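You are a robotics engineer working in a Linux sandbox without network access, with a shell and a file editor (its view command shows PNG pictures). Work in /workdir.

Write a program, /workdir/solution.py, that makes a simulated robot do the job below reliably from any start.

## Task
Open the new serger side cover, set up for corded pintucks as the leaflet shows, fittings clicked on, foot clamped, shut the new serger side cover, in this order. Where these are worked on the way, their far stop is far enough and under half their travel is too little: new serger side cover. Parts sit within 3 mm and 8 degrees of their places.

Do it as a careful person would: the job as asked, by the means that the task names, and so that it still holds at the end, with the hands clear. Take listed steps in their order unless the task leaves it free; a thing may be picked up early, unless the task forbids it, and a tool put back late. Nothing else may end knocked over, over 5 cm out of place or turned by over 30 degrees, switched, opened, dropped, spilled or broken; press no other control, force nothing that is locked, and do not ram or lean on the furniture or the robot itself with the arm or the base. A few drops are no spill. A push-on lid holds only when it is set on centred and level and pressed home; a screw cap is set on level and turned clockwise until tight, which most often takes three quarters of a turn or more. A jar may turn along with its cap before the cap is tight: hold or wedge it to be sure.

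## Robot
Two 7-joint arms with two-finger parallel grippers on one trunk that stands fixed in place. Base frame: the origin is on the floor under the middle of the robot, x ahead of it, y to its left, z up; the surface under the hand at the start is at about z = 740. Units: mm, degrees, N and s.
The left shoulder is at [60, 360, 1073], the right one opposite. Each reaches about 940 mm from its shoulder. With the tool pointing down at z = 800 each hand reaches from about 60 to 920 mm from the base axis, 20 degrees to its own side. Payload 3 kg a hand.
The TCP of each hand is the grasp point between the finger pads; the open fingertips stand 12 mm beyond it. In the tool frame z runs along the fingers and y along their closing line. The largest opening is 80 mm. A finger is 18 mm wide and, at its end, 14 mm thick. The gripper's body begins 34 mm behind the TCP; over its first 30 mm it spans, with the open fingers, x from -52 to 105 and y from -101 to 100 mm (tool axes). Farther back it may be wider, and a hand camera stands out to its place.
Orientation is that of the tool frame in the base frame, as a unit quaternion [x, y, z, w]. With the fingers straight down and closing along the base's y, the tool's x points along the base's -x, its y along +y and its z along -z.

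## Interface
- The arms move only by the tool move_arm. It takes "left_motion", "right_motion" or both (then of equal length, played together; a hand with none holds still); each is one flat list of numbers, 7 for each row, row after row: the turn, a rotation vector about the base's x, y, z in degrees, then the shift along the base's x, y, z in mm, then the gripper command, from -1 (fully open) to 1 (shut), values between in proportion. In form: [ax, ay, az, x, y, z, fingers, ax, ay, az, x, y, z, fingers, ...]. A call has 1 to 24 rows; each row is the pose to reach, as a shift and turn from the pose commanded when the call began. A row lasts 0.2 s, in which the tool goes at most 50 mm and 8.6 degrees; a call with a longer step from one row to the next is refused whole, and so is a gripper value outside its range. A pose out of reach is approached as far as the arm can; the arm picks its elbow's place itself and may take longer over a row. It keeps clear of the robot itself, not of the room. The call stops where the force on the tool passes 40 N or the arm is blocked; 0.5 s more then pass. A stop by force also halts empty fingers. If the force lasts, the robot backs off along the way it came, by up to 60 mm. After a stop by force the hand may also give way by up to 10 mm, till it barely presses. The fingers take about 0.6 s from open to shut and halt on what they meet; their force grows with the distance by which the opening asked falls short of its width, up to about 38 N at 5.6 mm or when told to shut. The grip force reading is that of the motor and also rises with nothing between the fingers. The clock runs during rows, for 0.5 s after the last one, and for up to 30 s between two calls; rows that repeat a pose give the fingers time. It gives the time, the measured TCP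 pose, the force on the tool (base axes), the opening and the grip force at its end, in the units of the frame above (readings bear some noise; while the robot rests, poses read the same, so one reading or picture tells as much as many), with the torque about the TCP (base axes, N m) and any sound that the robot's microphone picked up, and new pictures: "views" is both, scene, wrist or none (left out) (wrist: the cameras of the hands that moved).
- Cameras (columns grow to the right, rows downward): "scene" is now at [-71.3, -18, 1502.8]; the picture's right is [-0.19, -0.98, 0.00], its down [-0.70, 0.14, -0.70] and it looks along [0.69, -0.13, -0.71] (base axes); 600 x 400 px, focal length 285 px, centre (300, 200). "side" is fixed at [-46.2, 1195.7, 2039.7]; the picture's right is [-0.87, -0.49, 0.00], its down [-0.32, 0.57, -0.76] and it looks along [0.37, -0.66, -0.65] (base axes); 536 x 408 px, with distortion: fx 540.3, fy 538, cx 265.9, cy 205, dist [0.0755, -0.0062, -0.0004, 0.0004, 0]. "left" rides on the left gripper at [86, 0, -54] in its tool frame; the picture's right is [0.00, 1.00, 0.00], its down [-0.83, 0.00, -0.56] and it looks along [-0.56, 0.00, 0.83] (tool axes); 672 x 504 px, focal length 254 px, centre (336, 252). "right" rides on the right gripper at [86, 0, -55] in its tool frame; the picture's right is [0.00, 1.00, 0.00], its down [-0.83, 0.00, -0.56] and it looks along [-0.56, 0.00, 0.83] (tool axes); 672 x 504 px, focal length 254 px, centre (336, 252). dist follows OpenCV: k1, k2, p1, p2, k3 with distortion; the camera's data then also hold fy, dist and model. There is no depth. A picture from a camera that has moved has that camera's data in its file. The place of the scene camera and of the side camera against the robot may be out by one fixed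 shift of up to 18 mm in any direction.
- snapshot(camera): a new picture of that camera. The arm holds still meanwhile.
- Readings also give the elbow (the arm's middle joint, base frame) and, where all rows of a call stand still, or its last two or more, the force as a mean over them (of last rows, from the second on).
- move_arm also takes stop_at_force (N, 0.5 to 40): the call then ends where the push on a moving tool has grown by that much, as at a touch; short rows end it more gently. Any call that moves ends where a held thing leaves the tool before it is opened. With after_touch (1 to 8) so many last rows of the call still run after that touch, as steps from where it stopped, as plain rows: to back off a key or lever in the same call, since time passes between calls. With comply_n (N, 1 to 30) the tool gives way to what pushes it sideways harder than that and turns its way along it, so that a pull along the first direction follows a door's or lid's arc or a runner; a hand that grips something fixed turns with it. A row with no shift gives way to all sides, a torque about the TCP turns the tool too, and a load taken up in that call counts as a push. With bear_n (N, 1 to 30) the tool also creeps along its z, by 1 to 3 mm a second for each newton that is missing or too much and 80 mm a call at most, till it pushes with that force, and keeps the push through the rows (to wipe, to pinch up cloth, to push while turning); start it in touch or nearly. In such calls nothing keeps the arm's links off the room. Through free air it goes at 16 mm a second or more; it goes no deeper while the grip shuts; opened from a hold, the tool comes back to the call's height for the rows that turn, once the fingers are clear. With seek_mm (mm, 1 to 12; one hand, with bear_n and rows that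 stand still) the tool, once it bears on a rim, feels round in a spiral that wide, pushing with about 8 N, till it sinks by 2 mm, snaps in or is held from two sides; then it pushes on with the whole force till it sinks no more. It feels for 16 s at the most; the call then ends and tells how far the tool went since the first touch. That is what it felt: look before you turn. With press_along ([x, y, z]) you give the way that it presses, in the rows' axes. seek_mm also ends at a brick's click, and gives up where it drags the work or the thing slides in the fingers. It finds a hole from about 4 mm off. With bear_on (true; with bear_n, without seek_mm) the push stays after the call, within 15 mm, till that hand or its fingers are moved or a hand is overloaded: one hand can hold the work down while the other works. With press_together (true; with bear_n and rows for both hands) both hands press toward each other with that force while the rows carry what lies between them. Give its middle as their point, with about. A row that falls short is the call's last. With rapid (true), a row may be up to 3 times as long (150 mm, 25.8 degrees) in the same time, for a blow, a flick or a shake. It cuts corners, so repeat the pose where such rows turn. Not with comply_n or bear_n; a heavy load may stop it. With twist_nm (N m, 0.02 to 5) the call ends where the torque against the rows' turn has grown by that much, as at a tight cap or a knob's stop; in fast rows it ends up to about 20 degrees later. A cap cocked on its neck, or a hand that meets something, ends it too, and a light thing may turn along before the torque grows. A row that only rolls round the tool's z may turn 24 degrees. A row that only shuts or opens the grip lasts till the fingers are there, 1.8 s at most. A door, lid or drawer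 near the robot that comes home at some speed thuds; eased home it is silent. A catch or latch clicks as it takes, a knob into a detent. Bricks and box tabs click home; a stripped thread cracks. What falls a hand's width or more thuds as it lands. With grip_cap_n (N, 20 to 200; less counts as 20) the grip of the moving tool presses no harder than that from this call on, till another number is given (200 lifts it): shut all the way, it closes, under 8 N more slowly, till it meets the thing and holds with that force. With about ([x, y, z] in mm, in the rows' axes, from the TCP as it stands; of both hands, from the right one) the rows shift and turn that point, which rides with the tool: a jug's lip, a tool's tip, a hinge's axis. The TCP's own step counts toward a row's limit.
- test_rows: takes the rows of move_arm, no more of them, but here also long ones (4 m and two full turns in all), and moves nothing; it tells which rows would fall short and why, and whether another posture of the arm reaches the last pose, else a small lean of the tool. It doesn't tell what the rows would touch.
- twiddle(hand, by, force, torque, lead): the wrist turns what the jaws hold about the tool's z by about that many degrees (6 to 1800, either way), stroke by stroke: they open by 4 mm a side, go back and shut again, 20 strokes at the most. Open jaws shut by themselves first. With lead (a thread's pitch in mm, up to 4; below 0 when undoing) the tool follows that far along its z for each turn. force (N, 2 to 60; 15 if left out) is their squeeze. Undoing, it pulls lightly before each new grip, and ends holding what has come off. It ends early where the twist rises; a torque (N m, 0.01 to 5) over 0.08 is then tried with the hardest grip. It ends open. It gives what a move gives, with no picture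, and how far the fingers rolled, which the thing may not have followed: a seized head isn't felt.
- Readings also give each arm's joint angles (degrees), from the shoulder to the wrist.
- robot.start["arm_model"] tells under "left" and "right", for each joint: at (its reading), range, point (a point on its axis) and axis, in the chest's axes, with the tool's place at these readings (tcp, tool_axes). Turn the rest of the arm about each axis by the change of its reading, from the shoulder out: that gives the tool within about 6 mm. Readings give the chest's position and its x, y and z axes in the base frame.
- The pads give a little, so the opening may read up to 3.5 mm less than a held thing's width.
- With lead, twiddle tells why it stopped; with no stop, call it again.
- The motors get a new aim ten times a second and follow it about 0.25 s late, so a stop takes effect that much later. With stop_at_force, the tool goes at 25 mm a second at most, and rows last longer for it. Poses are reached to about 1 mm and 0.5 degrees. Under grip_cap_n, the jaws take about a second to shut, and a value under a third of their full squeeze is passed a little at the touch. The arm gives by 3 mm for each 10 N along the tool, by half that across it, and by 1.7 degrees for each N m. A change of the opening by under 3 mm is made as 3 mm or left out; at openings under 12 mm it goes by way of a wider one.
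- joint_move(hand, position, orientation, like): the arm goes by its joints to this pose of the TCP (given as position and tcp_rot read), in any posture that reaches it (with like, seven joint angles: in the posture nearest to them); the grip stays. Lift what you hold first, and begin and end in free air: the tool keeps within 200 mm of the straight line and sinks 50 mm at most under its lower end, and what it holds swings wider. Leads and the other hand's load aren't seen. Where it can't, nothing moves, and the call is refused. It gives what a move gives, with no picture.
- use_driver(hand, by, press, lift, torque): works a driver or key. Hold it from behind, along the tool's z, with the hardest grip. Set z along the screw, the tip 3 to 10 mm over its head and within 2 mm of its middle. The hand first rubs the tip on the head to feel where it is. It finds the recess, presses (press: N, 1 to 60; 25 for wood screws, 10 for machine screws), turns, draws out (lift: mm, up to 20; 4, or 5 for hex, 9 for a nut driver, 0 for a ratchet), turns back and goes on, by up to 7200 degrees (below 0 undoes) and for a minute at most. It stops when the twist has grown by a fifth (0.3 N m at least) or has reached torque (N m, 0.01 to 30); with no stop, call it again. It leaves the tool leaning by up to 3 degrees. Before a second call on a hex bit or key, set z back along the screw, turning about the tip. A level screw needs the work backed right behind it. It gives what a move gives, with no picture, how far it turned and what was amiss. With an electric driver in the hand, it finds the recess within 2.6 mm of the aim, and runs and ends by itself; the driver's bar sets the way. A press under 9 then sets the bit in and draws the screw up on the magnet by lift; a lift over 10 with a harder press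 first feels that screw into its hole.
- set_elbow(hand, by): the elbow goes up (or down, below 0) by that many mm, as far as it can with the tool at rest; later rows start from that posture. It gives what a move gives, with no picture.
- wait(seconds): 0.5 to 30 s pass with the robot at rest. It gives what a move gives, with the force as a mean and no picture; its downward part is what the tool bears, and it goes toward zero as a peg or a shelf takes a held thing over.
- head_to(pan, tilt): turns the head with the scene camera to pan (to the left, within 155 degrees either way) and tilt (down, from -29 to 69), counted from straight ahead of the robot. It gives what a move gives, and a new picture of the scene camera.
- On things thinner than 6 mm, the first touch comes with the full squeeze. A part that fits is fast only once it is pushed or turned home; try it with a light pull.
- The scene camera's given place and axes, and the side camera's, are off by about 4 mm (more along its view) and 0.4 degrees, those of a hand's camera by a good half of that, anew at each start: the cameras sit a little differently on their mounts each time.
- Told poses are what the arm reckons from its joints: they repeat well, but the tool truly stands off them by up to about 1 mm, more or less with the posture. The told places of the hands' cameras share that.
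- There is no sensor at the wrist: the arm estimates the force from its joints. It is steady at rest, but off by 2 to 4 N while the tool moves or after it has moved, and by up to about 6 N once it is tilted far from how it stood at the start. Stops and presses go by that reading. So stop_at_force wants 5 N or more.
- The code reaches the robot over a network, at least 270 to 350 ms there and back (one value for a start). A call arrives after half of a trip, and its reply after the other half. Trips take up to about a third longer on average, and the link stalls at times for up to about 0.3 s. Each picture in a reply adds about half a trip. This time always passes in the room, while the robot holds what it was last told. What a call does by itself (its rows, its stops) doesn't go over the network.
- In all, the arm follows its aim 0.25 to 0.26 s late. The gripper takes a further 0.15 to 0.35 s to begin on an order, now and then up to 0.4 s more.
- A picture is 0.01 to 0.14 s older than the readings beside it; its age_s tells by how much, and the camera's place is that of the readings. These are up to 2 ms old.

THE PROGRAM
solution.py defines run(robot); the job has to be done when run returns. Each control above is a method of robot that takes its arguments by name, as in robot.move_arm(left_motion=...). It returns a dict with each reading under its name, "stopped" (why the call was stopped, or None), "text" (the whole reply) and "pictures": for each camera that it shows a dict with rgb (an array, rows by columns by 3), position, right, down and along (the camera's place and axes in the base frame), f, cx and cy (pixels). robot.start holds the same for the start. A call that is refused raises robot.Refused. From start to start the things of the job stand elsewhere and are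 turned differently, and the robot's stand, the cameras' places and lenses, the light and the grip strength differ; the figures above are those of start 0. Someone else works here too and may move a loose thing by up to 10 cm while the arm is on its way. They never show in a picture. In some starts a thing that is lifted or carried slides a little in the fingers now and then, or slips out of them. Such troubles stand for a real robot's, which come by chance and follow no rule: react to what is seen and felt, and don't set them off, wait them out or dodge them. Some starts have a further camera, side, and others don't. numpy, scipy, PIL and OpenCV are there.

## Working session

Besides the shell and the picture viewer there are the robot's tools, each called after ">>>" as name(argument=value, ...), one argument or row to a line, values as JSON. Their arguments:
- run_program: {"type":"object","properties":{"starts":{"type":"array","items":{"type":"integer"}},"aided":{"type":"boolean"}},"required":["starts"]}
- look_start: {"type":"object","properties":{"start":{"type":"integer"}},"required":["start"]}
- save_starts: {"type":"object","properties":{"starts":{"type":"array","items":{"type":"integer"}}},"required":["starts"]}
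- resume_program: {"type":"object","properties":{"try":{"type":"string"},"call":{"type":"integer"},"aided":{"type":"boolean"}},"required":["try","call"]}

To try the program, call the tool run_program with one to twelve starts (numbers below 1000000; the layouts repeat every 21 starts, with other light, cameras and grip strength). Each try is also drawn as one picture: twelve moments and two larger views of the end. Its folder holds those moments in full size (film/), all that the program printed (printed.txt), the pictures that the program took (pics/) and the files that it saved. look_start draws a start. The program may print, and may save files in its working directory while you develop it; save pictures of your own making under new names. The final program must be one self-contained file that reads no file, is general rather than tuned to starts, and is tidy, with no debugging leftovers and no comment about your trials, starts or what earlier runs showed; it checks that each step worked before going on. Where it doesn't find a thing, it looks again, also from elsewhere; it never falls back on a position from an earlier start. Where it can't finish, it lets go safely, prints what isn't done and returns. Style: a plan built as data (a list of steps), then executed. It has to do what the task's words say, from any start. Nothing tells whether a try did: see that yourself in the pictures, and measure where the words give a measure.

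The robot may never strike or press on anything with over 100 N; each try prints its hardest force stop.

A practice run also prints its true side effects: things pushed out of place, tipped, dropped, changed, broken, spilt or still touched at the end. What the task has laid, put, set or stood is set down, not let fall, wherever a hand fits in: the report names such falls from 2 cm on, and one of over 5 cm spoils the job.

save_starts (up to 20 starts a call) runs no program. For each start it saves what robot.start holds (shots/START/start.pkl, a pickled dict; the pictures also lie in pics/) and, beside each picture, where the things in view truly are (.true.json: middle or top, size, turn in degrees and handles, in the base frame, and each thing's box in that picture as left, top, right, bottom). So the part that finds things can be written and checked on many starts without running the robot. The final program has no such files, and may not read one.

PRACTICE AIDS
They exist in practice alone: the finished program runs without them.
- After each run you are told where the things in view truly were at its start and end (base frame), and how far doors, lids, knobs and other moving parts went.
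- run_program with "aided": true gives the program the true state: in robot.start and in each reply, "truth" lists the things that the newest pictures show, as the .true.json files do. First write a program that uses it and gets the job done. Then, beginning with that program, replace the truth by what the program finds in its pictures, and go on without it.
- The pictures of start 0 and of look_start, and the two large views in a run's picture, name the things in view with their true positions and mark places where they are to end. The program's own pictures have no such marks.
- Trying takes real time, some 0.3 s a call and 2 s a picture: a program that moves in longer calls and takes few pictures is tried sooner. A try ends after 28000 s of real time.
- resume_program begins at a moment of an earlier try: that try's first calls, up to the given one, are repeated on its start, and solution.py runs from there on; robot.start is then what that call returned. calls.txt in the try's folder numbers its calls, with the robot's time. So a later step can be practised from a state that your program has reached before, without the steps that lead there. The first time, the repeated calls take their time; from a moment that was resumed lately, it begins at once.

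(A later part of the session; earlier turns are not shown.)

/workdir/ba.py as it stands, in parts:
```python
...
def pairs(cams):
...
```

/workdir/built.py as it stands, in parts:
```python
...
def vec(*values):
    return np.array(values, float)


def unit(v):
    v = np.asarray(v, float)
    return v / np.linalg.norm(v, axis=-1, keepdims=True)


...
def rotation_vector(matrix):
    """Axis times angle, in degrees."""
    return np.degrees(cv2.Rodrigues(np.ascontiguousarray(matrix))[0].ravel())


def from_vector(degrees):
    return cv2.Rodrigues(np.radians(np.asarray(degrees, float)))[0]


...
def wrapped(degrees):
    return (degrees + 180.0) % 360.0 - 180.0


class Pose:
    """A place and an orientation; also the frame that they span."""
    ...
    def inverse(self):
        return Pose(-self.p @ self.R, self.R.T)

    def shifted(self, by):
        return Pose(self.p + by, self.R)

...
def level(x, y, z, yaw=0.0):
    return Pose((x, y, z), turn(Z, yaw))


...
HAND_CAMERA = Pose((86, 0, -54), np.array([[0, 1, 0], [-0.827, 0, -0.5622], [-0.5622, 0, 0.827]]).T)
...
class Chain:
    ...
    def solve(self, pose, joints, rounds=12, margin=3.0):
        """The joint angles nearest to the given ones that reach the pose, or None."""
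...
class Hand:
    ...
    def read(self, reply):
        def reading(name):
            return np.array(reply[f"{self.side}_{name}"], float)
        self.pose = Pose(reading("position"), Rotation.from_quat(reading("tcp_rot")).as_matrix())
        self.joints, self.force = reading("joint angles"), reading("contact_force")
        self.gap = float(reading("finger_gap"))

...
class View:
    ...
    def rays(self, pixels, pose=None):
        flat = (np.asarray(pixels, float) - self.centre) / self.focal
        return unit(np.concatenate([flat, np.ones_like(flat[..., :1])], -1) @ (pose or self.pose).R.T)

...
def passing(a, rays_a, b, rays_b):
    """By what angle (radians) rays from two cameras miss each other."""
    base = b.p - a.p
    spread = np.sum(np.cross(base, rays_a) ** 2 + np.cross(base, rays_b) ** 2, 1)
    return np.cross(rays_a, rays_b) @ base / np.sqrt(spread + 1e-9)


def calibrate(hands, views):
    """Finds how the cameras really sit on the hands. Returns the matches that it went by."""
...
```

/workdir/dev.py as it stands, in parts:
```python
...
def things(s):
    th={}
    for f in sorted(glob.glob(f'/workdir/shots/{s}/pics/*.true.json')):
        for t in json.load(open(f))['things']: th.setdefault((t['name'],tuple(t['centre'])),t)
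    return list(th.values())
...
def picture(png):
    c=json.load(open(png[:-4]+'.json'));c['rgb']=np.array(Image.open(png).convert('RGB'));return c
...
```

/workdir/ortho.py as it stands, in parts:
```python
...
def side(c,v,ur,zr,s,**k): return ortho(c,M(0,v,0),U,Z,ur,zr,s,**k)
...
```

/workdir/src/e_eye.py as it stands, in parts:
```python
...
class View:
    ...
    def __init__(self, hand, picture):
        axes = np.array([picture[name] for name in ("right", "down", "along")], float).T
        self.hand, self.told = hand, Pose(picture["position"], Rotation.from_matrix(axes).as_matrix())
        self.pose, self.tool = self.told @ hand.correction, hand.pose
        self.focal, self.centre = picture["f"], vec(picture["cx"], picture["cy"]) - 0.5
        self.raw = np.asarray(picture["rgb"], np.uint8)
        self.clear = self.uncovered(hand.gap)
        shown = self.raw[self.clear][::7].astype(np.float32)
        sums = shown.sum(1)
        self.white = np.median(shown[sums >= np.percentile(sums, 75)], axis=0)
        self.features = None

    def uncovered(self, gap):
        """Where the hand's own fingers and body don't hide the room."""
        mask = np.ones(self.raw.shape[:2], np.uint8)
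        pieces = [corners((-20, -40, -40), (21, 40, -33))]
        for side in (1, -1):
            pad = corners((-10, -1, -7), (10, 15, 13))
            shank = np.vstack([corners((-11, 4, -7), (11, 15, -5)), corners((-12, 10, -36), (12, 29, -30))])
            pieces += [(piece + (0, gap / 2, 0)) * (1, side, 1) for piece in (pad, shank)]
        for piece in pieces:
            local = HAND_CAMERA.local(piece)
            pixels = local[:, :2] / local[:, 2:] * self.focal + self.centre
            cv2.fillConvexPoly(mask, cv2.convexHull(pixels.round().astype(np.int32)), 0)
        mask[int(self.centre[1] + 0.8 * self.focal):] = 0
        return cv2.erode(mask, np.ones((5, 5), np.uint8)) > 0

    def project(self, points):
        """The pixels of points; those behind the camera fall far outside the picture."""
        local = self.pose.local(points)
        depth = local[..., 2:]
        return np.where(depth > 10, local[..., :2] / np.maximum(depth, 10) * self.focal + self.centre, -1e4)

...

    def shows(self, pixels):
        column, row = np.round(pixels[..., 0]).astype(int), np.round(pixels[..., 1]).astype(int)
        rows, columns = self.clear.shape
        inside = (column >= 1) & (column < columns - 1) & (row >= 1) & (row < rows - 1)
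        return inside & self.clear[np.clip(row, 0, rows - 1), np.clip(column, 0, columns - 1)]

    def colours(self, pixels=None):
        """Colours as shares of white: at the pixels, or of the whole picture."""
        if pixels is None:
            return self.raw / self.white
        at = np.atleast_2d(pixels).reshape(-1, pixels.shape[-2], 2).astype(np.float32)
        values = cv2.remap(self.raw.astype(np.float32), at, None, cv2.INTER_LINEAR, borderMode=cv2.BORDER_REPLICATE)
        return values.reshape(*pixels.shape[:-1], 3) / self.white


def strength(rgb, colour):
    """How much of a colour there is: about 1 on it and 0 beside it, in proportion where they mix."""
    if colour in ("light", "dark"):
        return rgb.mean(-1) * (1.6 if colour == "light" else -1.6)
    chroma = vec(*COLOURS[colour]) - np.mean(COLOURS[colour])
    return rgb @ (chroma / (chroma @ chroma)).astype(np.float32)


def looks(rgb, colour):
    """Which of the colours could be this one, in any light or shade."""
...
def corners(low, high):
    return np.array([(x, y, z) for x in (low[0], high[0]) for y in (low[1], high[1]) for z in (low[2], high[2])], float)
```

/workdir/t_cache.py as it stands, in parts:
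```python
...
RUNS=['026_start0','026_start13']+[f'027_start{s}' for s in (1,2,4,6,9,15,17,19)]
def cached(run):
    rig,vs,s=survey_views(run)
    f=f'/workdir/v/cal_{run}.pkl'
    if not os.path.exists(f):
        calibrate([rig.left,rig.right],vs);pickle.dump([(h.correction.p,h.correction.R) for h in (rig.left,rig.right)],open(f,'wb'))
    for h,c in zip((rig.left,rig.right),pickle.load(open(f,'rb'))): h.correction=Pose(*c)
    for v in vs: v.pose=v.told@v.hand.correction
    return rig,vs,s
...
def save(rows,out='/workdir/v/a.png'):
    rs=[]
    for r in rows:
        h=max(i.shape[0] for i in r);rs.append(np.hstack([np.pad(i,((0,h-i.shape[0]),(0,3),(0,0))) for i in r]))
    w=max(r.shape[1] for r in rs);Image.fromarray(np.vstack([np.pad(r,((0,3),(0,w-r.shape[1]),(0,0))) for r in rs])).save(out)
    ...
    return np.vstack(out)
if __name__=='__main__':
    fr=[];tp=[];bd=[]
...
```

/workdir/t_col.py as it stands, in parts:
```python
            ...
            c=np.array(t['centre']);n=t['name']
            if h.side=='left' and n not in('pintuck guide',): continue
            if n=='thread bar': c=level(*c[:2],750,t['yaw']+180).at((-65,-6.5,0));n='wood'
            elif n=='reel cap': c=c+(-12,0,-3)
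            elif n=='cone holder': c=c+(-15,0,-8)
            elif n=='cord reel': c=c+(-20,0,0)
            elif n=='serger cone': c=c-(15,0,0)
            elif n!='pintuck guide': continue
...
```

View /workdir/v/a.png

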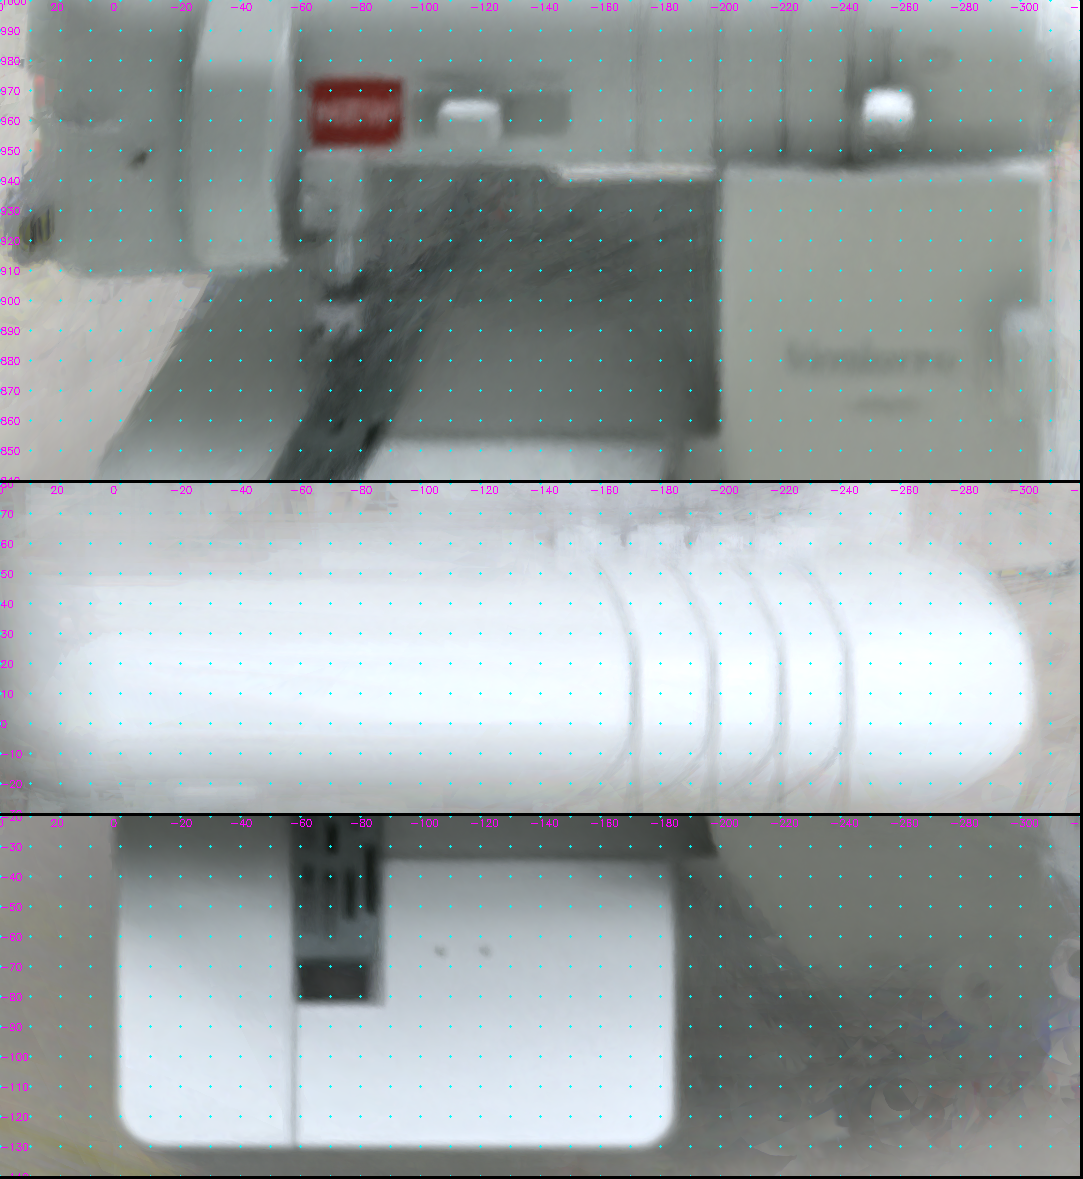

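```bash
cd /workdir && ls runs/007_start0/pics | grep png | head -30 | tr '\n' ' '; ls runs/021_start0/pics | grep png | tr '\n' ' '; echo; ls runs/022_start0/pics | grep png | tr '\n' ' '; echo;  ls runs/023_start0/pics | grep png | tr '\n' ' '; echo; ls runs/019_start0/pics | grep png | tr '\n' ' '; echo; ls runs/018_start0/pics | grep png | tr '\n' ' '; python - <<'E'
from t_cache import *
fs=sorted(glob.glob('runs/007_start0/pics/*_left.png'))[1:13]
ims=[]
for f in fs:
    im=np.array(Image.open(f).convert('RGB'))[150:450,186:486].copy();cv2.putText(im,f[-12:-4],(3,12),0,0.4,(255,255,0));ims.append(im)
save([ims[:6],ims[6:]])
E
```

```text
000_left.png 000_right.png 000_scene.png 000_side.png 001_left.png 003_left.png 004_left.png 006_left.png 009_left.png 011_left.png 013_left.png 014_left.png 017_left.png 018_left.png 020_left.png 021_left.png 025_left.png 028_left.png 031_left.png 032_left.png 035_left.png 035_scene.png 036_left.png 036_scene.png 037_left.png 037_scene.png 038_left.png 038_scene.png 039_left.png 039_scene.png 156_left.png 158_right.png 161_right.png 163_right.png 164_right.png 179_right.png 180_right.png 182_right.png 185_right.png 186_right.png 195_right.png 
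196_right.png 198_right.png 199_right.png 202_right.png 204_right.png 206_right.png 
208_right.png 209_right.png 219_right.png 220_right.png 223_right.png 225_right.png 226_right.png 233_right.png 
144_left.png 147_left.png 148_left.png 149_left.png 150_left.png 151_left.png 153_left.png 155_left.png 157_left.png 159_left.png 159_scene.png 160_left.png 160_scene.png 161_left.png 161_scene.png 162_left.png 162_scene.png 164_left.png 164_scene.png 
125_left.png 129_left.png 131_left.png 132_left.png 133_left.png 135_left.png 136_left.png 137_left.png 138_left.png 139_left.png 140_left.png 141_left.png 143_left.png 
```

View /workdir/v/a.png

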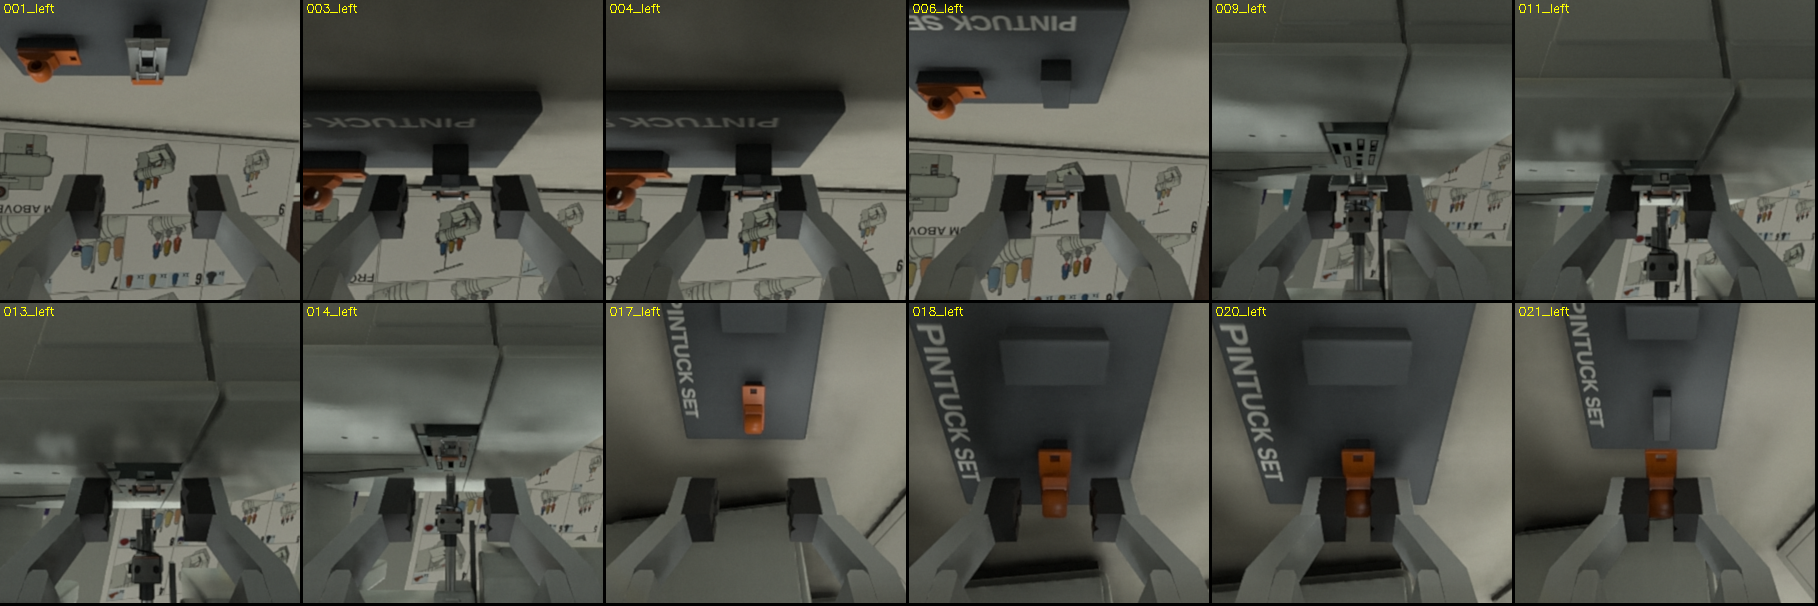

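```bash
cd /workdir && cat > src/f_fit.py <<'E'


# ---------------------------------------------------------------- fitting shapes to pictures

def rings(*profile):
    """The corners of a round piece, from (radius, height) pairs."""
    around = np.arange(28) * math.pi / 14
    return np.array([(r * math.cos(a), r * math.sin(a), z) for r, z in profile for a in around])


def depth_in(polygon, pixels):
    """How far inside a convex outline the pixels lie."""
    along = unit(np.roll(polygon, -1, 0) - polygon)
    return ((pixels[:, None] - polygon) * (along[:, ::-1] * (-1, 1))).sum(-1).min(1)


class Shape:
    """How a thing looks: convex pieces (colour, corners), the upper ones last, and straight edges.

    A piece without a colour only hides others.
    """

    def __init__(self, pieces=(), edges=()):
        self.pieces = [(colour, np.array(points, float)) for colour, points in pieces]
        self.edges = np.array(edges, float).reshape(-1, 2, 3)

    def outline(self, view, pose):
        """For each colour (None on plain edges): points on the outline, and the way out in the picture."""
        hulls = []
        for colour, points in self.pieces:
            pixels = view.project(pose.at(points))
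            if pixels.min() < -5e3:
                return
            order = cv2.convexHull(np.float32(pixels), returnPoints=False)[:, 0]
            if len(order) > 2:
                hulls.append((colour, points[order], pixels[order]))
        for k, (colour, points, _) in enumerate(hulls):
            if colour:
                spots, normals = self.along(view, pose, points, np.roll(points, -1, 0))
                pixels, free = view.project(pose.at(spots)), np.ones(len(spots), bool)
                for j, (other, _, polygon) in enumerate(hulls):
                    if j > k or j < k and other == colour:
                        free &= depth_in(polygon, pixels + normals) < -0.3
                yield colour, spots[free], normals[free]
        if len(self.edges):
            yield (None, *self.along(view, pose, self.edges[:, 0], self.edges[:, 1]))

    @staticmethod
    def along(view, pose, a, b):
        """Evenly spaced points on the lines from a to b, with the lines' normals in the picture."""
        runs = view.project(pose.at(b)) - view.project(pose.at(a))
        lengths = np.linalg.norm(runs, axis=1)
        lengths[lengths > 2000] = 0
        ends = np.cumsum(lengths)
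        count = int(np.clip(ends[-1] / 2, 12, 240)) if ends[-1] > 6 else 0
        at = (np.arange(count) + 0.5) / max(count, 1) * ends[-1]
        line = np.searchsorted(ends, at)
        share = 1 - (ends[line] - at) / lengths[line]
        return a[line] + (b - a)[line] * share[:, None], unit(runs[line])[:, ::-1] * (1, -1)


def edges_near(view, colour, pixels, normals, reach):
    """How far along each normal the edge of a colour lies, and whether there is a clear one."""
    steps = np.arange(-reach - 2, reach + 2.1, 0.5)
    rgb = view.colours(pixels[:, None] + normals[:, None] * steps[:, None])
    if colour:
        amount = strength(rgb, colour)
        drop = amount[:, :-4] - amount[:, 4:]
    else:
        amount = rgb.mean(-1)
        drop = 2 * np.abs(amount[:, :-4] - amount[:, 4:]) / (amount[:, :-4] + amount[:, 4:] + 0.05)
    steps, each = steps[2:-2], np.arange(len(pixels))
    best = 2 + np.argmax((np.minimum(drop, 0.3 + 0.3 * drop) * (1 - 0.4 * (steps / reach) ** 2))[:, 2:-2], 1)
    window = np.stack([drop[each, best + k] for k in range(-2, 3)], 1)
    weights = np.maximum(window - 0.6 * window[:, 2:3], 1e-6)
    clear = (window[:, 2] > 0.09) & (window[:, 2] >= 0.95 * window.max(1))
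    if colour:
        clear &= looks(rgb[each, best - 1], colour)
    return steps[best] + weights @ np.arange(-1, 1.1, 0.5) / weights.sum(1), clear


def fit(views, shape, pose, leeway, axes=np.eye(3), reaches=(6, 3, 2, 1.5)):
    """Moves a shape onto its outline in the views.

    The leeway says how far it may shift along, and turn about, each of the axes. Returns the pose
    and, for each view that should show it, the share of the outline that was found.
    """
    leeway, start, x = vec(*leeway), pose, np.zeros(6)

    def moved(by):
        return Pose(start.p + axes @ (by * leeway)[:3], from_vector(axes @ (by * leeway)[3:]) @ start.R)
    for reach in reaches:
        pose, nudged = moved(x), [moved(x + 1e-3 * e) for e in np.eye(6)]
        slopes, offsets, shares = [np.empty((0, 6))], [np.empty(0)], []
        for view in views:
            found = shown = whole = 0
            for colour, spots, normals in shape.outline(view, pose):
                pixels = view.project(pose.at(spots))
                seen = view.shows(pixels + 2 * normals) & view.shows(pixels - 2 * normals)
                whole += len(seen)
                if seen.any():
                    spots, normals, pixels = spots[seen], normals[seen], pixels[seen]
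                    offset, clear = edges_near(view, colour, pixels, normals, reach)
                    slope = np.stack([((view.project(p.at(spots)) - pixels) * normals).sum(1) for p in nudged], 1)
                    slopes.append(slope[clear] * 1e3)
                    offsets.append(offset[clear])
                    found, shown = found + (clear & (np.abs(offset) < 1.2)).sum(), shown + len(clear)
            if shown > 0.3 * whole:
                shares.append(found / shown)
        slope, offset, step = np.vstack(slopes), np.concatenate(offsets), np.zeros(6)
        for scale in (reach, reach / 2, reach / 4, reach / 4):
            weighted = slope.T / (1 + ((offset - slope @ step) / scale) ** 2)
            step = np.linalg.solve(weighted @ slope + np.eye(6), weighted @ offset - x)
        x = x + step
    return moved(x), shares


def support(shares):
    """One figure for how well a fit held: other things may hide the shape in half of the views."""
    return float(np.mean(sorted(shares)[len(shares) // 2:])) if shares else 0.0


def likely(views, shape, attitude, places, count):
    """Those of the places where the views best show a shape's colours, as poses."""
    probes = [(colour, attitude.at(points.mean(0) + 0.55 * (points[::len(points) // 6 + 1] - points.mean(0))))
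              for colour, points in shape.pieces if colour and colour != "light"]
    extent = np.vstack([attitude.at(points) for _, points in shape.pieces])
    middle, radius = (extent.min(0) + extent.max(0)) / 2, np.ptp(extent[:, :2], axis=0).max() / 2
    around = rings((radius + 9, 0))[::4] + (*middle[:2], extent[:, 2].min())
    scores, weights = np.zeros(len(places)), np.full(len(places), 0.5)
    for view in views:
        inside = np.hstack([view.tinted(colour, places[:, None] + points) for colour, points in probes])
        outside = view.tinted(probes[0][0], places[:, None] + around)
        seen = view.shows(view.project(places + middle))
        scores += seen * (inside.mean(1) - 0.7 * outside.mean(1))
        weights += seen
    scores /= weights
    poses = []
    while len(poses) < count and scores.max() > 0.12:
        place = places[np.argmax(scores)]
        poses.append((scores.max(), attitude.shifted(place)))
        scores[np.linalg.norm(places - place, axis=1) < max(radius, 12)] = 0
    return poses


def grid(low, high, spacing):
    x, y = np.meshgrid(*[np.arange(a, b + spacing / 2, spacing) for a, b in zip(low[:2], high[:2])], indexing="ij")
    return np.stack([x, y, 0 * x], -1)
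E
python - <<'E'
s=open('/workdir/src/e_eye.py').read()
s=s.replace('''        self.features = None
''','''        self.features, self.masks = None, {}
''')
s=s.replace('''    def shows(self, pixels):
        column, row = np.round(pixels[..., 0]).astype(int), np.round(pixels[..., 1]).astype(int)
        rows, columns = self.clear.shape
        inside = (column >= 1) & (column < columns - 1) & (row >= 1) & (row < rows - 1)
        return inside & self.clear[np.clip(row, 0, rows - 1), np.clip(column, 0, columns - 1)]

    def colours(self, pixels=None):
        """Colours as shares of white: at the pixels, or of the whole picture."""
        if pixels is None:
            return self.raw / self.white
        at = np.atleast_2d(pixels).reshape(-1, pixels.shape[-2], 2).astype(np.float32)
        values = cv2.remap(self.raw.astype(np.float32), at, None, cv2.INTER_LINEAR, borderMode=cv2.BORDER_REPLICATE)
        return values.reshape(*pixels.shape[:-1], 3) / self.white
''','''    def shows(self, pixels, mask=None):
        """Whether the pixels lie in the uncovered part of the picture, or in a mask."""
        rows, columns = self.clear.shape
        column, row = np.moveaxis(np.clip(pixels + 0.5, 0, (columns - 1, rows - 1)).astype(int), -1, 0)
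        return (self.clear if mask is None else mask)[row, column]

    def tinted(self, colour, points):
        """Whether the picture has a colour where these points would be."""
        if colour not in self.masks:
            self.masks[colour] = looks(self.raw / self.white, colour) & self.clear
        return self.shows(self.project(points), self.masks[colour])

    def colours(self, pixels):
        """The colours at rows of pixels, as shares of white."""
        return cv2.remap(self.raw, np.float32(pixels), None, cv2.INTER_LINEAR) / self.white
''')
s=s.replace('''        return cv2.erode(mask, np.ones((5, 5), np.uint8)) > 0''','''        return cv2.erode(mask, np.ones((5, 5), np.uint8), borderValue=0) > 0''')
open('/workdir/src/e_eye.py','w').write(s)
E
cat > src/g_parts.py <<'E'


# ---------------------------------------------------------------- the parts

SHAPES = {
    "holder": Shape([("dark", rings((25, 0), (25, 3))), ("dark", rings((17, 3), (12.5, 44)))]),
    "reel": Shape([("purple", rings((19, 3), (19, 33))), (None, rings((21, 33), (21, 36))), ("dark", rings((7, 36)))]),
    "cap": Shape([("red", rings((17, 0), (17, 3))), ("red", rings((10, 3), (10, 12)))]),
    "foot": Shape([("light", corners((-9.5, -20, 1), (9.5, 15, 3))), ("orange", corners((-9.5, 15, 0), (9.5, 21, 4)))]),
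    "guide": Shape([("orange", corners((-15, -6, 0), (15, 6, 2))), ("orange", corners((-4, -6, 2), (15, 6, 6))),
                    ("orange", rings((5.1, -6), (5.1, 6))[:, (0, 2, 1)] + (4, 0, 10))]),
    "stand": Shape([("wood", corners((-40, -40, 0), (40, 40, 10))), (None, rings((12, 10), (12, 65)))]),
    **{colour: Shape([(colour, rings((27.5, 10), (16, 100))), (None, rings((12, 100), (12, 112)))])
       for colour in ("orange", "yellow", "blue")}}
E
cat >> t_cache.py <<'E'
E
cat > t_fit.py <<'E'
from t_cache import *
def overlay(v,shape,pose,half=40,s=4,gain=1.0,found=True):
    c=v.project(pose.at(np.vstack([p for _,p in shape.pieces] or [shape.edges.reshape(-1,3)]))).mean(0).round().astype(int)
    M=np.array([[s,0,-(c[0]-half)*s],[0,s,-(c[1]-half)*s]],float)
    im=cv2.warpAffine(np.uint8(np.clip(v.raw/v.white*220*gain,0,255)),M,(2*half*s,2*half*s),flags=cv2.INTER_CUBIC)
    for col,spots,n in shape.outline(v,pose):
        px=v.project(pose.at(spots))
        if not len(px): continue
        off,clear=edges_near(v,col,px,n,2)
        for p,o,k in zip(px,off,clear):
            q=M@np.r_[p,1];cv2.circle(im,tuple(int(round(x)) for x in q),1 if s>3 else 0,(0,255,0) if k and abs(o)<1.2 else (255,0,255),-1)
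    cv2.putText(im,getattr(v,'name',''),(2,10),0,0.35,(255,255,0))
    return im
KIND={'cone holder':'holder','cord reel':'reel','reel cap':'cap','corded tuck foot':'foot','pintuck guide':'guide'}
def truth(s,vs=None):
    out=[]
    for t in things(s):
        if t['name'] in KIND: out.append((KIND[t['name']],level(*t['centre'][:2],t['foot_top_z'][0],t['yaw'])))
        if t['name']=='thread bar':
            B=level(*t['centre'][:2],740,t['yaw']+180);out.append(('stand',Pose(B.at((-40,-6.5,0)),B.R)))
        if t['name']=='serger cone':
            p=level(*t['centre'][:2],740)
            k=max(('orange','yellow','blue'),key=lambda c:sum(v.tinted(c,p.at((0,0,50))) for v in vs)) if vs else 'cone'
            out.append((k,p))
    return out
if __name__=='__main__':
    import time
    for run in RUNS:
        rig,vs,s=cached(run);line=[]
        for k,p in sorted(truth(s,vs),key=lambda t:t[0]):
            o=k in('foot','guide','stand')
            q,sh=fit(vs,SHAPES[k],p.shifted(vec(3,-3,0)),(10,10,0,0,0,10*o))
            d=q.p-p.p;line.append(f"{k[:3]}({d[0]:.1f},{d[1]:.1f}{f',{wrapped(q.yaw-p.yaw):.0f}' if o else ''}){support(sh)*100:.0f}")
        print(s,' '.join(line))
E
time python t_fit.py
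```

```text
0 blu(2.3,-1.5)68 cap(1.7,-1.4)71 foo(1.0,0.1,0)55 gui(1.5,0.6,1)74 hol(1.0,-1.5)70 hol(1.4,-1.2)51 hol(0.3,-1.6)48 ora(2.1,-1.2)70 ree(0.6,-1.3)57 sta(-3.7,-0.8,-0)48 yel(1.1,-2.1)74
13 blu(1.0,0.2)62 cap(0.2,-0.5)83 foo(9.2,-4.5,-1)51 gui(1.4,-0.4,-0)60 hol(0.8,-0.3)52 hol(-0.5,-0.5)57 hol(0.7,-0.3)59 ora(0.1,-0.2)77 ree(-0.2,-0.7)54 sta(-3.0,-1.3,-0)46 yel(0.3,-0.8)76
1 blu(-0.9,0.1)56 cap(-0.6,-1.0)61 foo(-1.8,-1.1,1)55 gui(-1.2,-1.1,1)74 hol(-1.1,-0.2)69 hol(-0.9,0.0)45 hol(-0.6,1.0)50 ora(-0.7,0.2)66 ree(-0.5,0.4)54 sta(5.2,4.6,-1)48 yel(-0.3,0.6)63
2 blu(0.3,-1.0)68 cap(-0.0,-1.2)67 foo(0.1,-1.6,-1)53 gui(0.1,-0.8,3)55 hol(-0.4,-0.8)60 hol(-0.0,-1.0)46 hol(-0.1,-0.4)53 ora(-0.3,-1.5)76 ree(0.6,-1.0)51 sta(-6.2,-2.9,-1)53 yel(-0.3,-0.8)80
4 blu(1.1,-2.3)67 cap(1.1,-3.3)73 foo(1.0,0.6,-1)62 gui(1.6,0.3,-2)61 hol(1.0,-2.3)57 hol(1.2,-2.5)46 hol(0.4,-3.0)46 ora(2.2,-3.0)70 ree(0.5,-1.0)46 sta(-4.2,-2.5,0)53 yel(1.4,-2.9)77
6 blu(-1.0,-1.0)58 cap(-1.3,-1.2)69 foo(-0.6,-2.1,-1)60 gui(0.7,-2.1,-0)73 hol(-0.3,-0.6)55 hol(-1.1,-0.7)47 hol(-1.7,0.1)37 ora(-1.0,-1.4)68 ree(-0.8,-1.7)60 sta(7.3,-1.6,-0)41 yel(-1.2,-1.1)73
9 blu(0.0,0.1)55 cap(-1.0,0.9)66 foo(-2.4,-1.7,0)67 gui(-2.1,-1.5,2)67 hol(-0.9,0.4)61 hol(-1.8,0.9)54 hol(-1.6,0.8)54 ora(-0.6,-0.4)69 ree(-1.9,1.1)52 sta(7.5,2.4,1)57 yel(-1.5,0.3)71
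15 blu(1.6,0.5)61 cap(-1.1,1.1)70 foo(-0.5,2.3,-0)60 gui(-0.0,2.4,0)69 hol(-0.4,0.1)65 hol(-0.9,1.1)75 hol(-0.7,0.4)59 ora(0.9,0.1)70 ree(-0.0,1.1)58 sta(9.7,-2.9,-0)49 yel(-0.2,0.8)75
17 blu(0.9,-1.9)55 cap(0.3,-2.0)66 foo(2.5,-1.3,-0)49 gui(1.3,-1.9,0)64 hol(0.4,-2.2)47 hol(0.3,-2.3)29 hol(-0.2,-2.1)35 ora(0.1,-1.5)73 ree(0.0,-1.8)47 sta(8.9,-1.6,0)46 yel(-0.1,-1.8)75
19 blu(1.2,-2.1)53 cap(-0.3,-1.6)70 foo(-0.7,-1.7,0)67 gui(1.0,-1.9,0)74 hol(0.6,-2.1)71 hol(0.4,-1.4)63 hol(0.4,-2.2)56 ora(0.1,-2.0)70 ree(0.6,-2.0)49 sta(8.5,1.7,0)56 yel(0.6,-2.4)76
real	0m9.543s
user	0m9.402s
sys	0m0.206s
```

```bash
cd /workdir && python - <<'E'
from t_fit import *
rig,vs,s=cached('026_start0')
rows=[]
T=truth(s,vs)
st=[p for k,p in T if k=='stand'][0]
q,sh=fit(vs,SHAPES['stand'],st,(10,10,0,0,0,10))
rows.append([overlay(v,SHAPES['stand'],q,45,4) for v in (vs[1],vs[7],vs[9],vs[10],vs[11])])
m=np.median([v.raw for v in vs if v.hand is rig.right],axis=0).astype(np.uint8)
m=np.uint8(np.clip(m[295:475,140:530]*1.5,0,255))
rows.append([cv2.resize(m,None,fx=4.6,fy=4.6,interpolation=cv2.INTER_CUBIC)])
save(rows)
E
```

```text
(no output)
```

View /workdir/v/a.png

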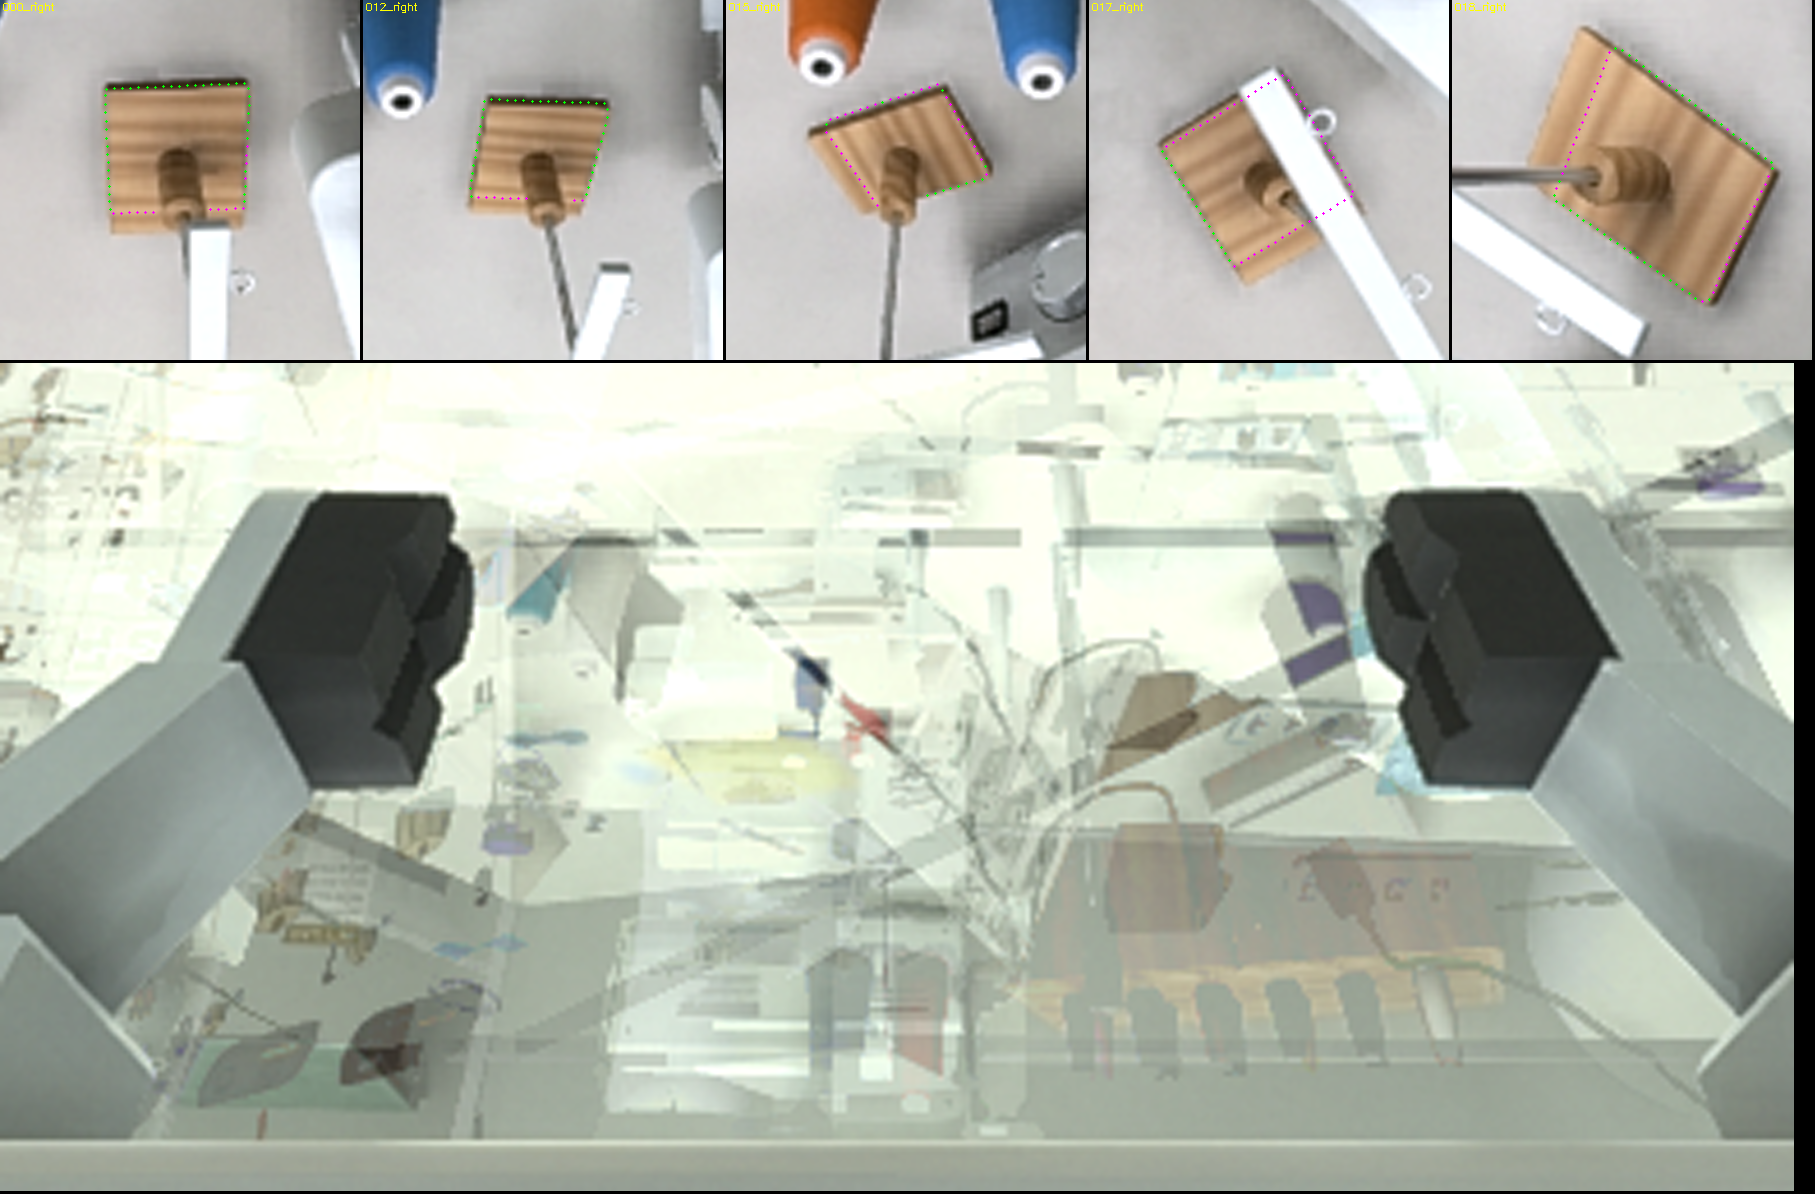

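```bash
cd /workdir && cat > t_fin.py <<'E'
from t_fit import *
import copy
def padview(vs,h):
    own=[v for v in vs if v.hand is h];v=copy.copy(own[0])
    v.raw=np.uint8(np.median([o.raw for o in own],axis=0));v.clear=np.ones_like(v.clear)
    T=v.tool if False else None
    return v
import pickle
rows=[]
for run in RUNS:
    rig,vs,s=cached(run);P=pickle.load(open(f'runs/{run}/poses.pkl','rb'))
    for h in (rig.left,rig.right):
        v=padview(vs,h);o=[x for x in vs if x.hand is h][1];rec=[p for p in P if p[0]==h.side][0];tool=Pose(rec[1],rec[2])
        told=tool.inverse()@o.told
        v.pose=tool.inverse()@o.pose;g=rec[3]/2
        E=[]
        for sd in (1,-1):
            E+=[[(9,sd*(g+2),12),(9,sd*(g+8),12)],[(9,sd*(g+9),10),(9,sd*(g+9),-4)],[(7,sd*(g+9),-6),(-7,sd*(g+9),-6)],[(-9,sd*(g+2),-6),(-9,sd*(g+8),-6)]]
        E+=[[(20,-30,-34),(20,30,-34)]]
        q,sh=fit([v],Shape(edges=E[:8]),Pose((0,0,0)),(5,5,5,0,0,0),reaches=(8,4,2,2))
        res=[]
        for e in E:
            (c,sp,n),=Shape(edges=[e]).outline(v,q);off,cl=edges_near(v,None,v.project(q.at(sp)),n,4);res.append(np.median(off))
        print(s,h.side[0],np.round(told.p,1),rec[3],np.round(q.p,2),np.round(sh,2),np.round(res,1));rows.append(np.r_[q.p,res])
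print(np.round(np.mean(rows,0),2),np.round(np.std(rows,0),2))
E
python t_fin.py
```

```text
0 l [ 84.6   0.3 -53.6] 80.2 [-1.15  0.22  1.42] [0.69] [ 1.8  0.1 -0.1 -0.8 -1.7  0.   0.   1.1  3. ]
0 r [ 85.2  -0.9 -54.3] 80.2 [ 0.98 -1.22  0.57] [0.62] [ 0.6 -0.   0.  -1.7  0.9 -0.   0.   1.8 -0.3]
13 l [ 84.6  -0.3 -53.4] 80.1 [-0.76 -0.95  0.94] [0.79] [ 2.9  0.1 -0.1 -1.   0.3 -0.3  0.5  0.8  0.7]
13 r [ 85.5  -1.1 -54.2] 80.1 [ 0.25 -0.66  0.93] [0.65] [ 1.7  0.  -0.  -1.9 -1.3 -0.1  0.2  1.5 -0.4]
1 l [ 86.6  -1.2 -53.4] 79.9 [ 1.33 -1.48  0.61] [0.49] [-3.9  0.  -3.7  2.3  4.  -0.   4.8 -1.6 -4.5]
1 r [ 86.7   0.2 -54.8] 79.9 [-0.02  0.18  2.18] [0.7] [ 1.3  0.2 -0.6 -0.8  0.3 -0.1  0.2  0.8 -0.3]
2 l [ 85.2  -1.5 -53.3] 80.1 [-0.15 -1.14  2.06] [0.74] [-2.6  0.1 -0.2 -0.9 -1.  -0.2  0.6  0.3 -0.7]
2 r [ 86.8  -0.6 -54.2] 80.1 [ 1.1  -1.09  1.95] [0.68] [ 0.4  0.  -0.  -1.9  1.4 -0.2  0.3  1.   0.5]
4 l [ 85.    1.6 -53.4] 80.0 [-1.28  1.53  2.22] [0.8] [ 1.2  0.  -0.1 -1.1  1.  -0.1  0.2  1.7 -0.2]
4 r [ 84.5  -0.4 -54. ] 80.0 [-0.41 -1.45 -0.02] [0.76] [ 0.9  0.3 -0.4 -0.6 -1.1  0.1 -0.   1.2  0.2]
6 l [ 84.5  -1.  -53.1] 79.9 [-1.08 -1.26  2.76] [0.69] [ 2.2 -0.   0.  -1.7 -0.6 -0.  -0.   1.7  0.9]
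6 r [ 86.4  -0.8 -54.3] 79.9 [-0.05 -0.46  2.23] [0.66] [-0.6  0.  -0.  -1.7  1.6 -0.1  0.2  1.4  0.3]
9 l [ 87.4   0.3 -53.9] 80.1 [ 1.91  0.56 -1.24] [0.59] [ 0.3 -0.  -0.  -1.   0.1  0.   1.7  2.1  4.6]
9 r [ 85.7   1.  -54.3] 80.1 [0.81 1.1  2.75] [0.74] [-2.2  0.2 -0.6 -0.7  1.1 -0.2  0.4  1.   0.9]
15 l [ 86.1   0.9 -54.1] 80.0 [ 1.44  0.48 -0.63] [0.69] [ 1.2 -0.   0.  -1.6  2.3 -0.2  0.4  1.4 -0.5]
15 r [ 85.    0.1 -54.2] 80.0 [ 1.19 -0.02  1.45] [0.76] [ 0.2  0.1 -0.2 -1.3  0.5 -0.1  0.3  0.8  1.2]
17 l [ 85.2  -1.3 -53.8] 80.0 [-0.94 -1.14  1.46] [0.74] [-3.5  0.1 -0.2 -0.9  0.6 -0.2  0.5  0.8 -1. ]
17 r [ 86.1  -0.4 -54.4] 80.0 [-0.1  -0.68  0.76] [0.66] [ 0.7  0.1 -0.1 -1.1  0.   0.   0.1  1.5 -0.3]
19 l [ 85.4  -1.5 -53.5] 79.9 [ 0.56 -1.3   1.54] [0.68] [ 0.2  0.  -0.1 -0.8  0.8  0.   0.1  2.1  0.6]
19 r [ 86.4  -0.5 -54.3] 79.9 [ 1.04 -1.61  1.9 ] [0.74] [-0.9  0.1 -0.1 -1.4  2.3 -0.1  0.3  1.3  0.8]
[ 0.23 -0.52  1.29  0.09  0.07 -0.32 -1.04  0.58 -0.09  0.52  1.13  0.27] [0.95 0.9  1.04 1.82 0.09 0.79 0.87 1.33 0.1  1.04 0.77 1.67]
```

```bash
cd /workdir && python - <<'E'
from t_fit import *
for run in ['027_start4','027_start9']:
    rig,vs,s=cached(run);P=pickle.load(open(f'runs/{run}/poses.pkl','rb'))
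    for h in (rig.left,rig.right):
        own=[x for x in vs if x.hand is h][1:];rec=[p for p in P if p[0]==h.side]
        for o,r in zip(own,rec):
            t=Pose(r[1],r[2]).inverse()@o.told
            print(s,h.side,np.round(t.p,2),np.round(rotation_vector(t.R@HAND_CAMERA.R.T),2))
E
cat runs/027_start4/pics/003_left.json
```

```text
4 left [ 84.96   1.64 -53.41] [ 0.07 -0.02 -0.05]
4 left [ 84.85   1.47 -53.08] [ 0.07  0.06 -0.03]
4 left [ 83.85   1.21 -54.  ] [0.06 0.04 0.04]
4 left [ 86.55   1.66 -53.61] [ 0.   -0.01  0.  ]
4 left [ 87.3    0.46 -53.25] [ 0.02 -0.05 -0.03]
4 right [ 84.54  -0.42 -54.04] [0.02 0.04 0.03]
4 right [ 84.78  -0.1  -53.84] [-0.04  0.04 -0.08]
4 right [ 8.488e+01  6.000e-02 -5.471e+01] [ 0.01 -0.04 -0.02]
4 right [ 85.47  -0.8  -54.42] [-0.03  0.07  0.05]
4 right [ 86.14  -1.11 -54.47] [-0.04  0.11  0.04]
9 left [ 87.42   0.32 -53.87] [ 0.08 -0.03  0.08]
9 left [ 87.37   0.65 -54.26] [0.01 0.01 0.09]
9 left [ 86.69   0.9  -53.37] [ 0.  0. -0.]
9 left [ 86.75  -0.83 -53.83] [-0.02 -0.03  0.12]
9 left [ 85.03  -1.45 -53.56] [ 0.05 -0.02  0.07]
9 right [ 85.7    1.04 -54.32] [ 0.04 -0.03  0.02]
9 right [ 86.08   0.98 -54.36] [-0.02  0.06  0.01]
9 right [ 86.5    0.87 -53.9 ] [-0.02 -0.03  0.1 ]
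9 right [ 84.78   0.41 -54.17] [ 0.01  0.02 -0.02]
9 right [ 84.69  -0.2  -54.34] [-0.02  0.02  0.08]
{"position": [339.6, 347.4, 1261.1], "right": [0.1749, 0.9846, 0.001], "down": [0.7284, -0.13, 0.6727], "along": [0.6625, -0.1169, -0.7399], "f": 253.8, "cx": 336.0, "cy": 252.0, "age_s": 0.025}
```

```bash
cd /workdir && cat > t_var.py <<'E'
from t_fit import *
for run in RUNS:
    rig,vs,s=cached(run);P=pickle.load(open(f'runs/{run}/poses.pkl','rb'))
    vs=vs[2:]
    for v,r in zip(vs,P): v.tool=Pose(r[1],r[2]);v.orig=v.told
    line=[]
    for var in 'ABC':
        for v in vs:
            n=v.tool@HAND_CAMERA;R=Rotation.from_matrix(n.R).as_matrix()
            v.told={'A':v.orig,'B':Pose(n.p,v.orig.R),'C':Pose(n.p,R)}[var];v.pose=v.told
        f=calibrate([rig.left,rig.right],vs)
        res=[np.abs(254*passing(a.pose,a.rays(x),b.pose,b.rays(y))) for a,x,b,y in f]
        same=np.concatenate([r for r,(a,_,b,_) in zip(res,f) if a.hand is b.hand]);cross=np.concatenate([r for r,(a,_,b,_) in zip(res,f) if a.hand is not b.hand])
        d=[fit(vs,SHAPES[k],p,(10,10,0,0,0,10*(k=='guide')))[0].p-p.p for k,p in sorted(truth(s,vs),key=lambda t:t[0]!='guide') if k not in('stand','foot')]
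        line.append(f"{var} {np.median(same):.3f} {np.median(cross):.3f} L{np.round(d[0][:2],1)} R{np.round(np.median(d[1:],0)[:2],1)}")
    print(s,' | '.join(line))
E
python t_var.py
```

```text
0 A 0.147 0.142 L[1.4 0.6] R[ 1.1 -1.4] | B 0.146 0.137 L[0.3 0.1] R[ 0.9 -1.5] | C 0.172 0.154 L[-0.   0.5] R[ 0.4 -0.7]
13 A 0.191 0.181 L[ 1.4 -0.2] R[ 0.2 -0.2] | B 0.212 0.179 L[0.3 0.2] R[0.2 0.7] | C 0.184 0.208 L[0.4 0.6] R[ 1.1 -0.3]
1 A 0.176 0.154 L[-1.3 -1. ] R[-0.7  0.1] | B 0.168 0.152 L[-0.9  0.5] R[-0.1 -0.4] | C 0.162 0.154 L[0.8 0. ] R[0.8 0.2]
2 A 0.142 0.145 L[ 0.1 -0.5] R[-0.2 -1. ] | B 0.146 0.149 L[-0.7  1.2] R[0.4 0.1] | C 0.162 0.171 L[0.2 0.9] R[ 0.7 -1. ]
4 A 0.159 0.144 L[1.3 0.7] R[ 0.9 -2.4] | B 0.154 0.143 L[ 0.7 -0.6] R[ 0.6 -2.2] | C 0.150 0.150 L[ 0.4 -0.6] R[ 1.1 -1.7]
6 A 0.126 0.240 L[ 0.5 -2.2] R[-1.3 -1. ] | B 0.133 0.256 L[-0.2 -1.1] R[-0.9 -0.1] | C 0.158 0.253 L[-0.  -0.6] R[-0.5 -0.7]
9 A 0.174 0.172 L[-2.3 -1.4] R[-1.2  0.7] | B 0.163 0.157 L[-0.4 -1.6] R[-0.   0.1] | C 0.200 0.177 L[-0.  -1.4] R[-0.4  0.1]
15 A 0.153 0.141 L[-0.1  2.5] R[-0.2  0.9] | B 0.154 0.151 L[-0.   1.7] R[-0.8  0.1] | C 0.165 0.137 L[-0.   0.7] R[ 0.2 -0.3]
17 A 0.135 0.120 L[ 1.3 -1.7] R[-0. -2.] | B 0.132 0.126 L[ 1.  -0.8] R[ 0.6 -1.7] | C 0.145 0.139 L[0.6 0.4] R[-1.  -1.9]
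19 A 0.141 0.135 L[ 1.1 -1.5] R[-0.  -1.5] | B 0.136 0.125 L[ 0.6 -0.5] R[ 0.7 -1.1] | C 0.145 0.152 L[ 1.5 -0. ] R[ 0.2 -0.3]
```

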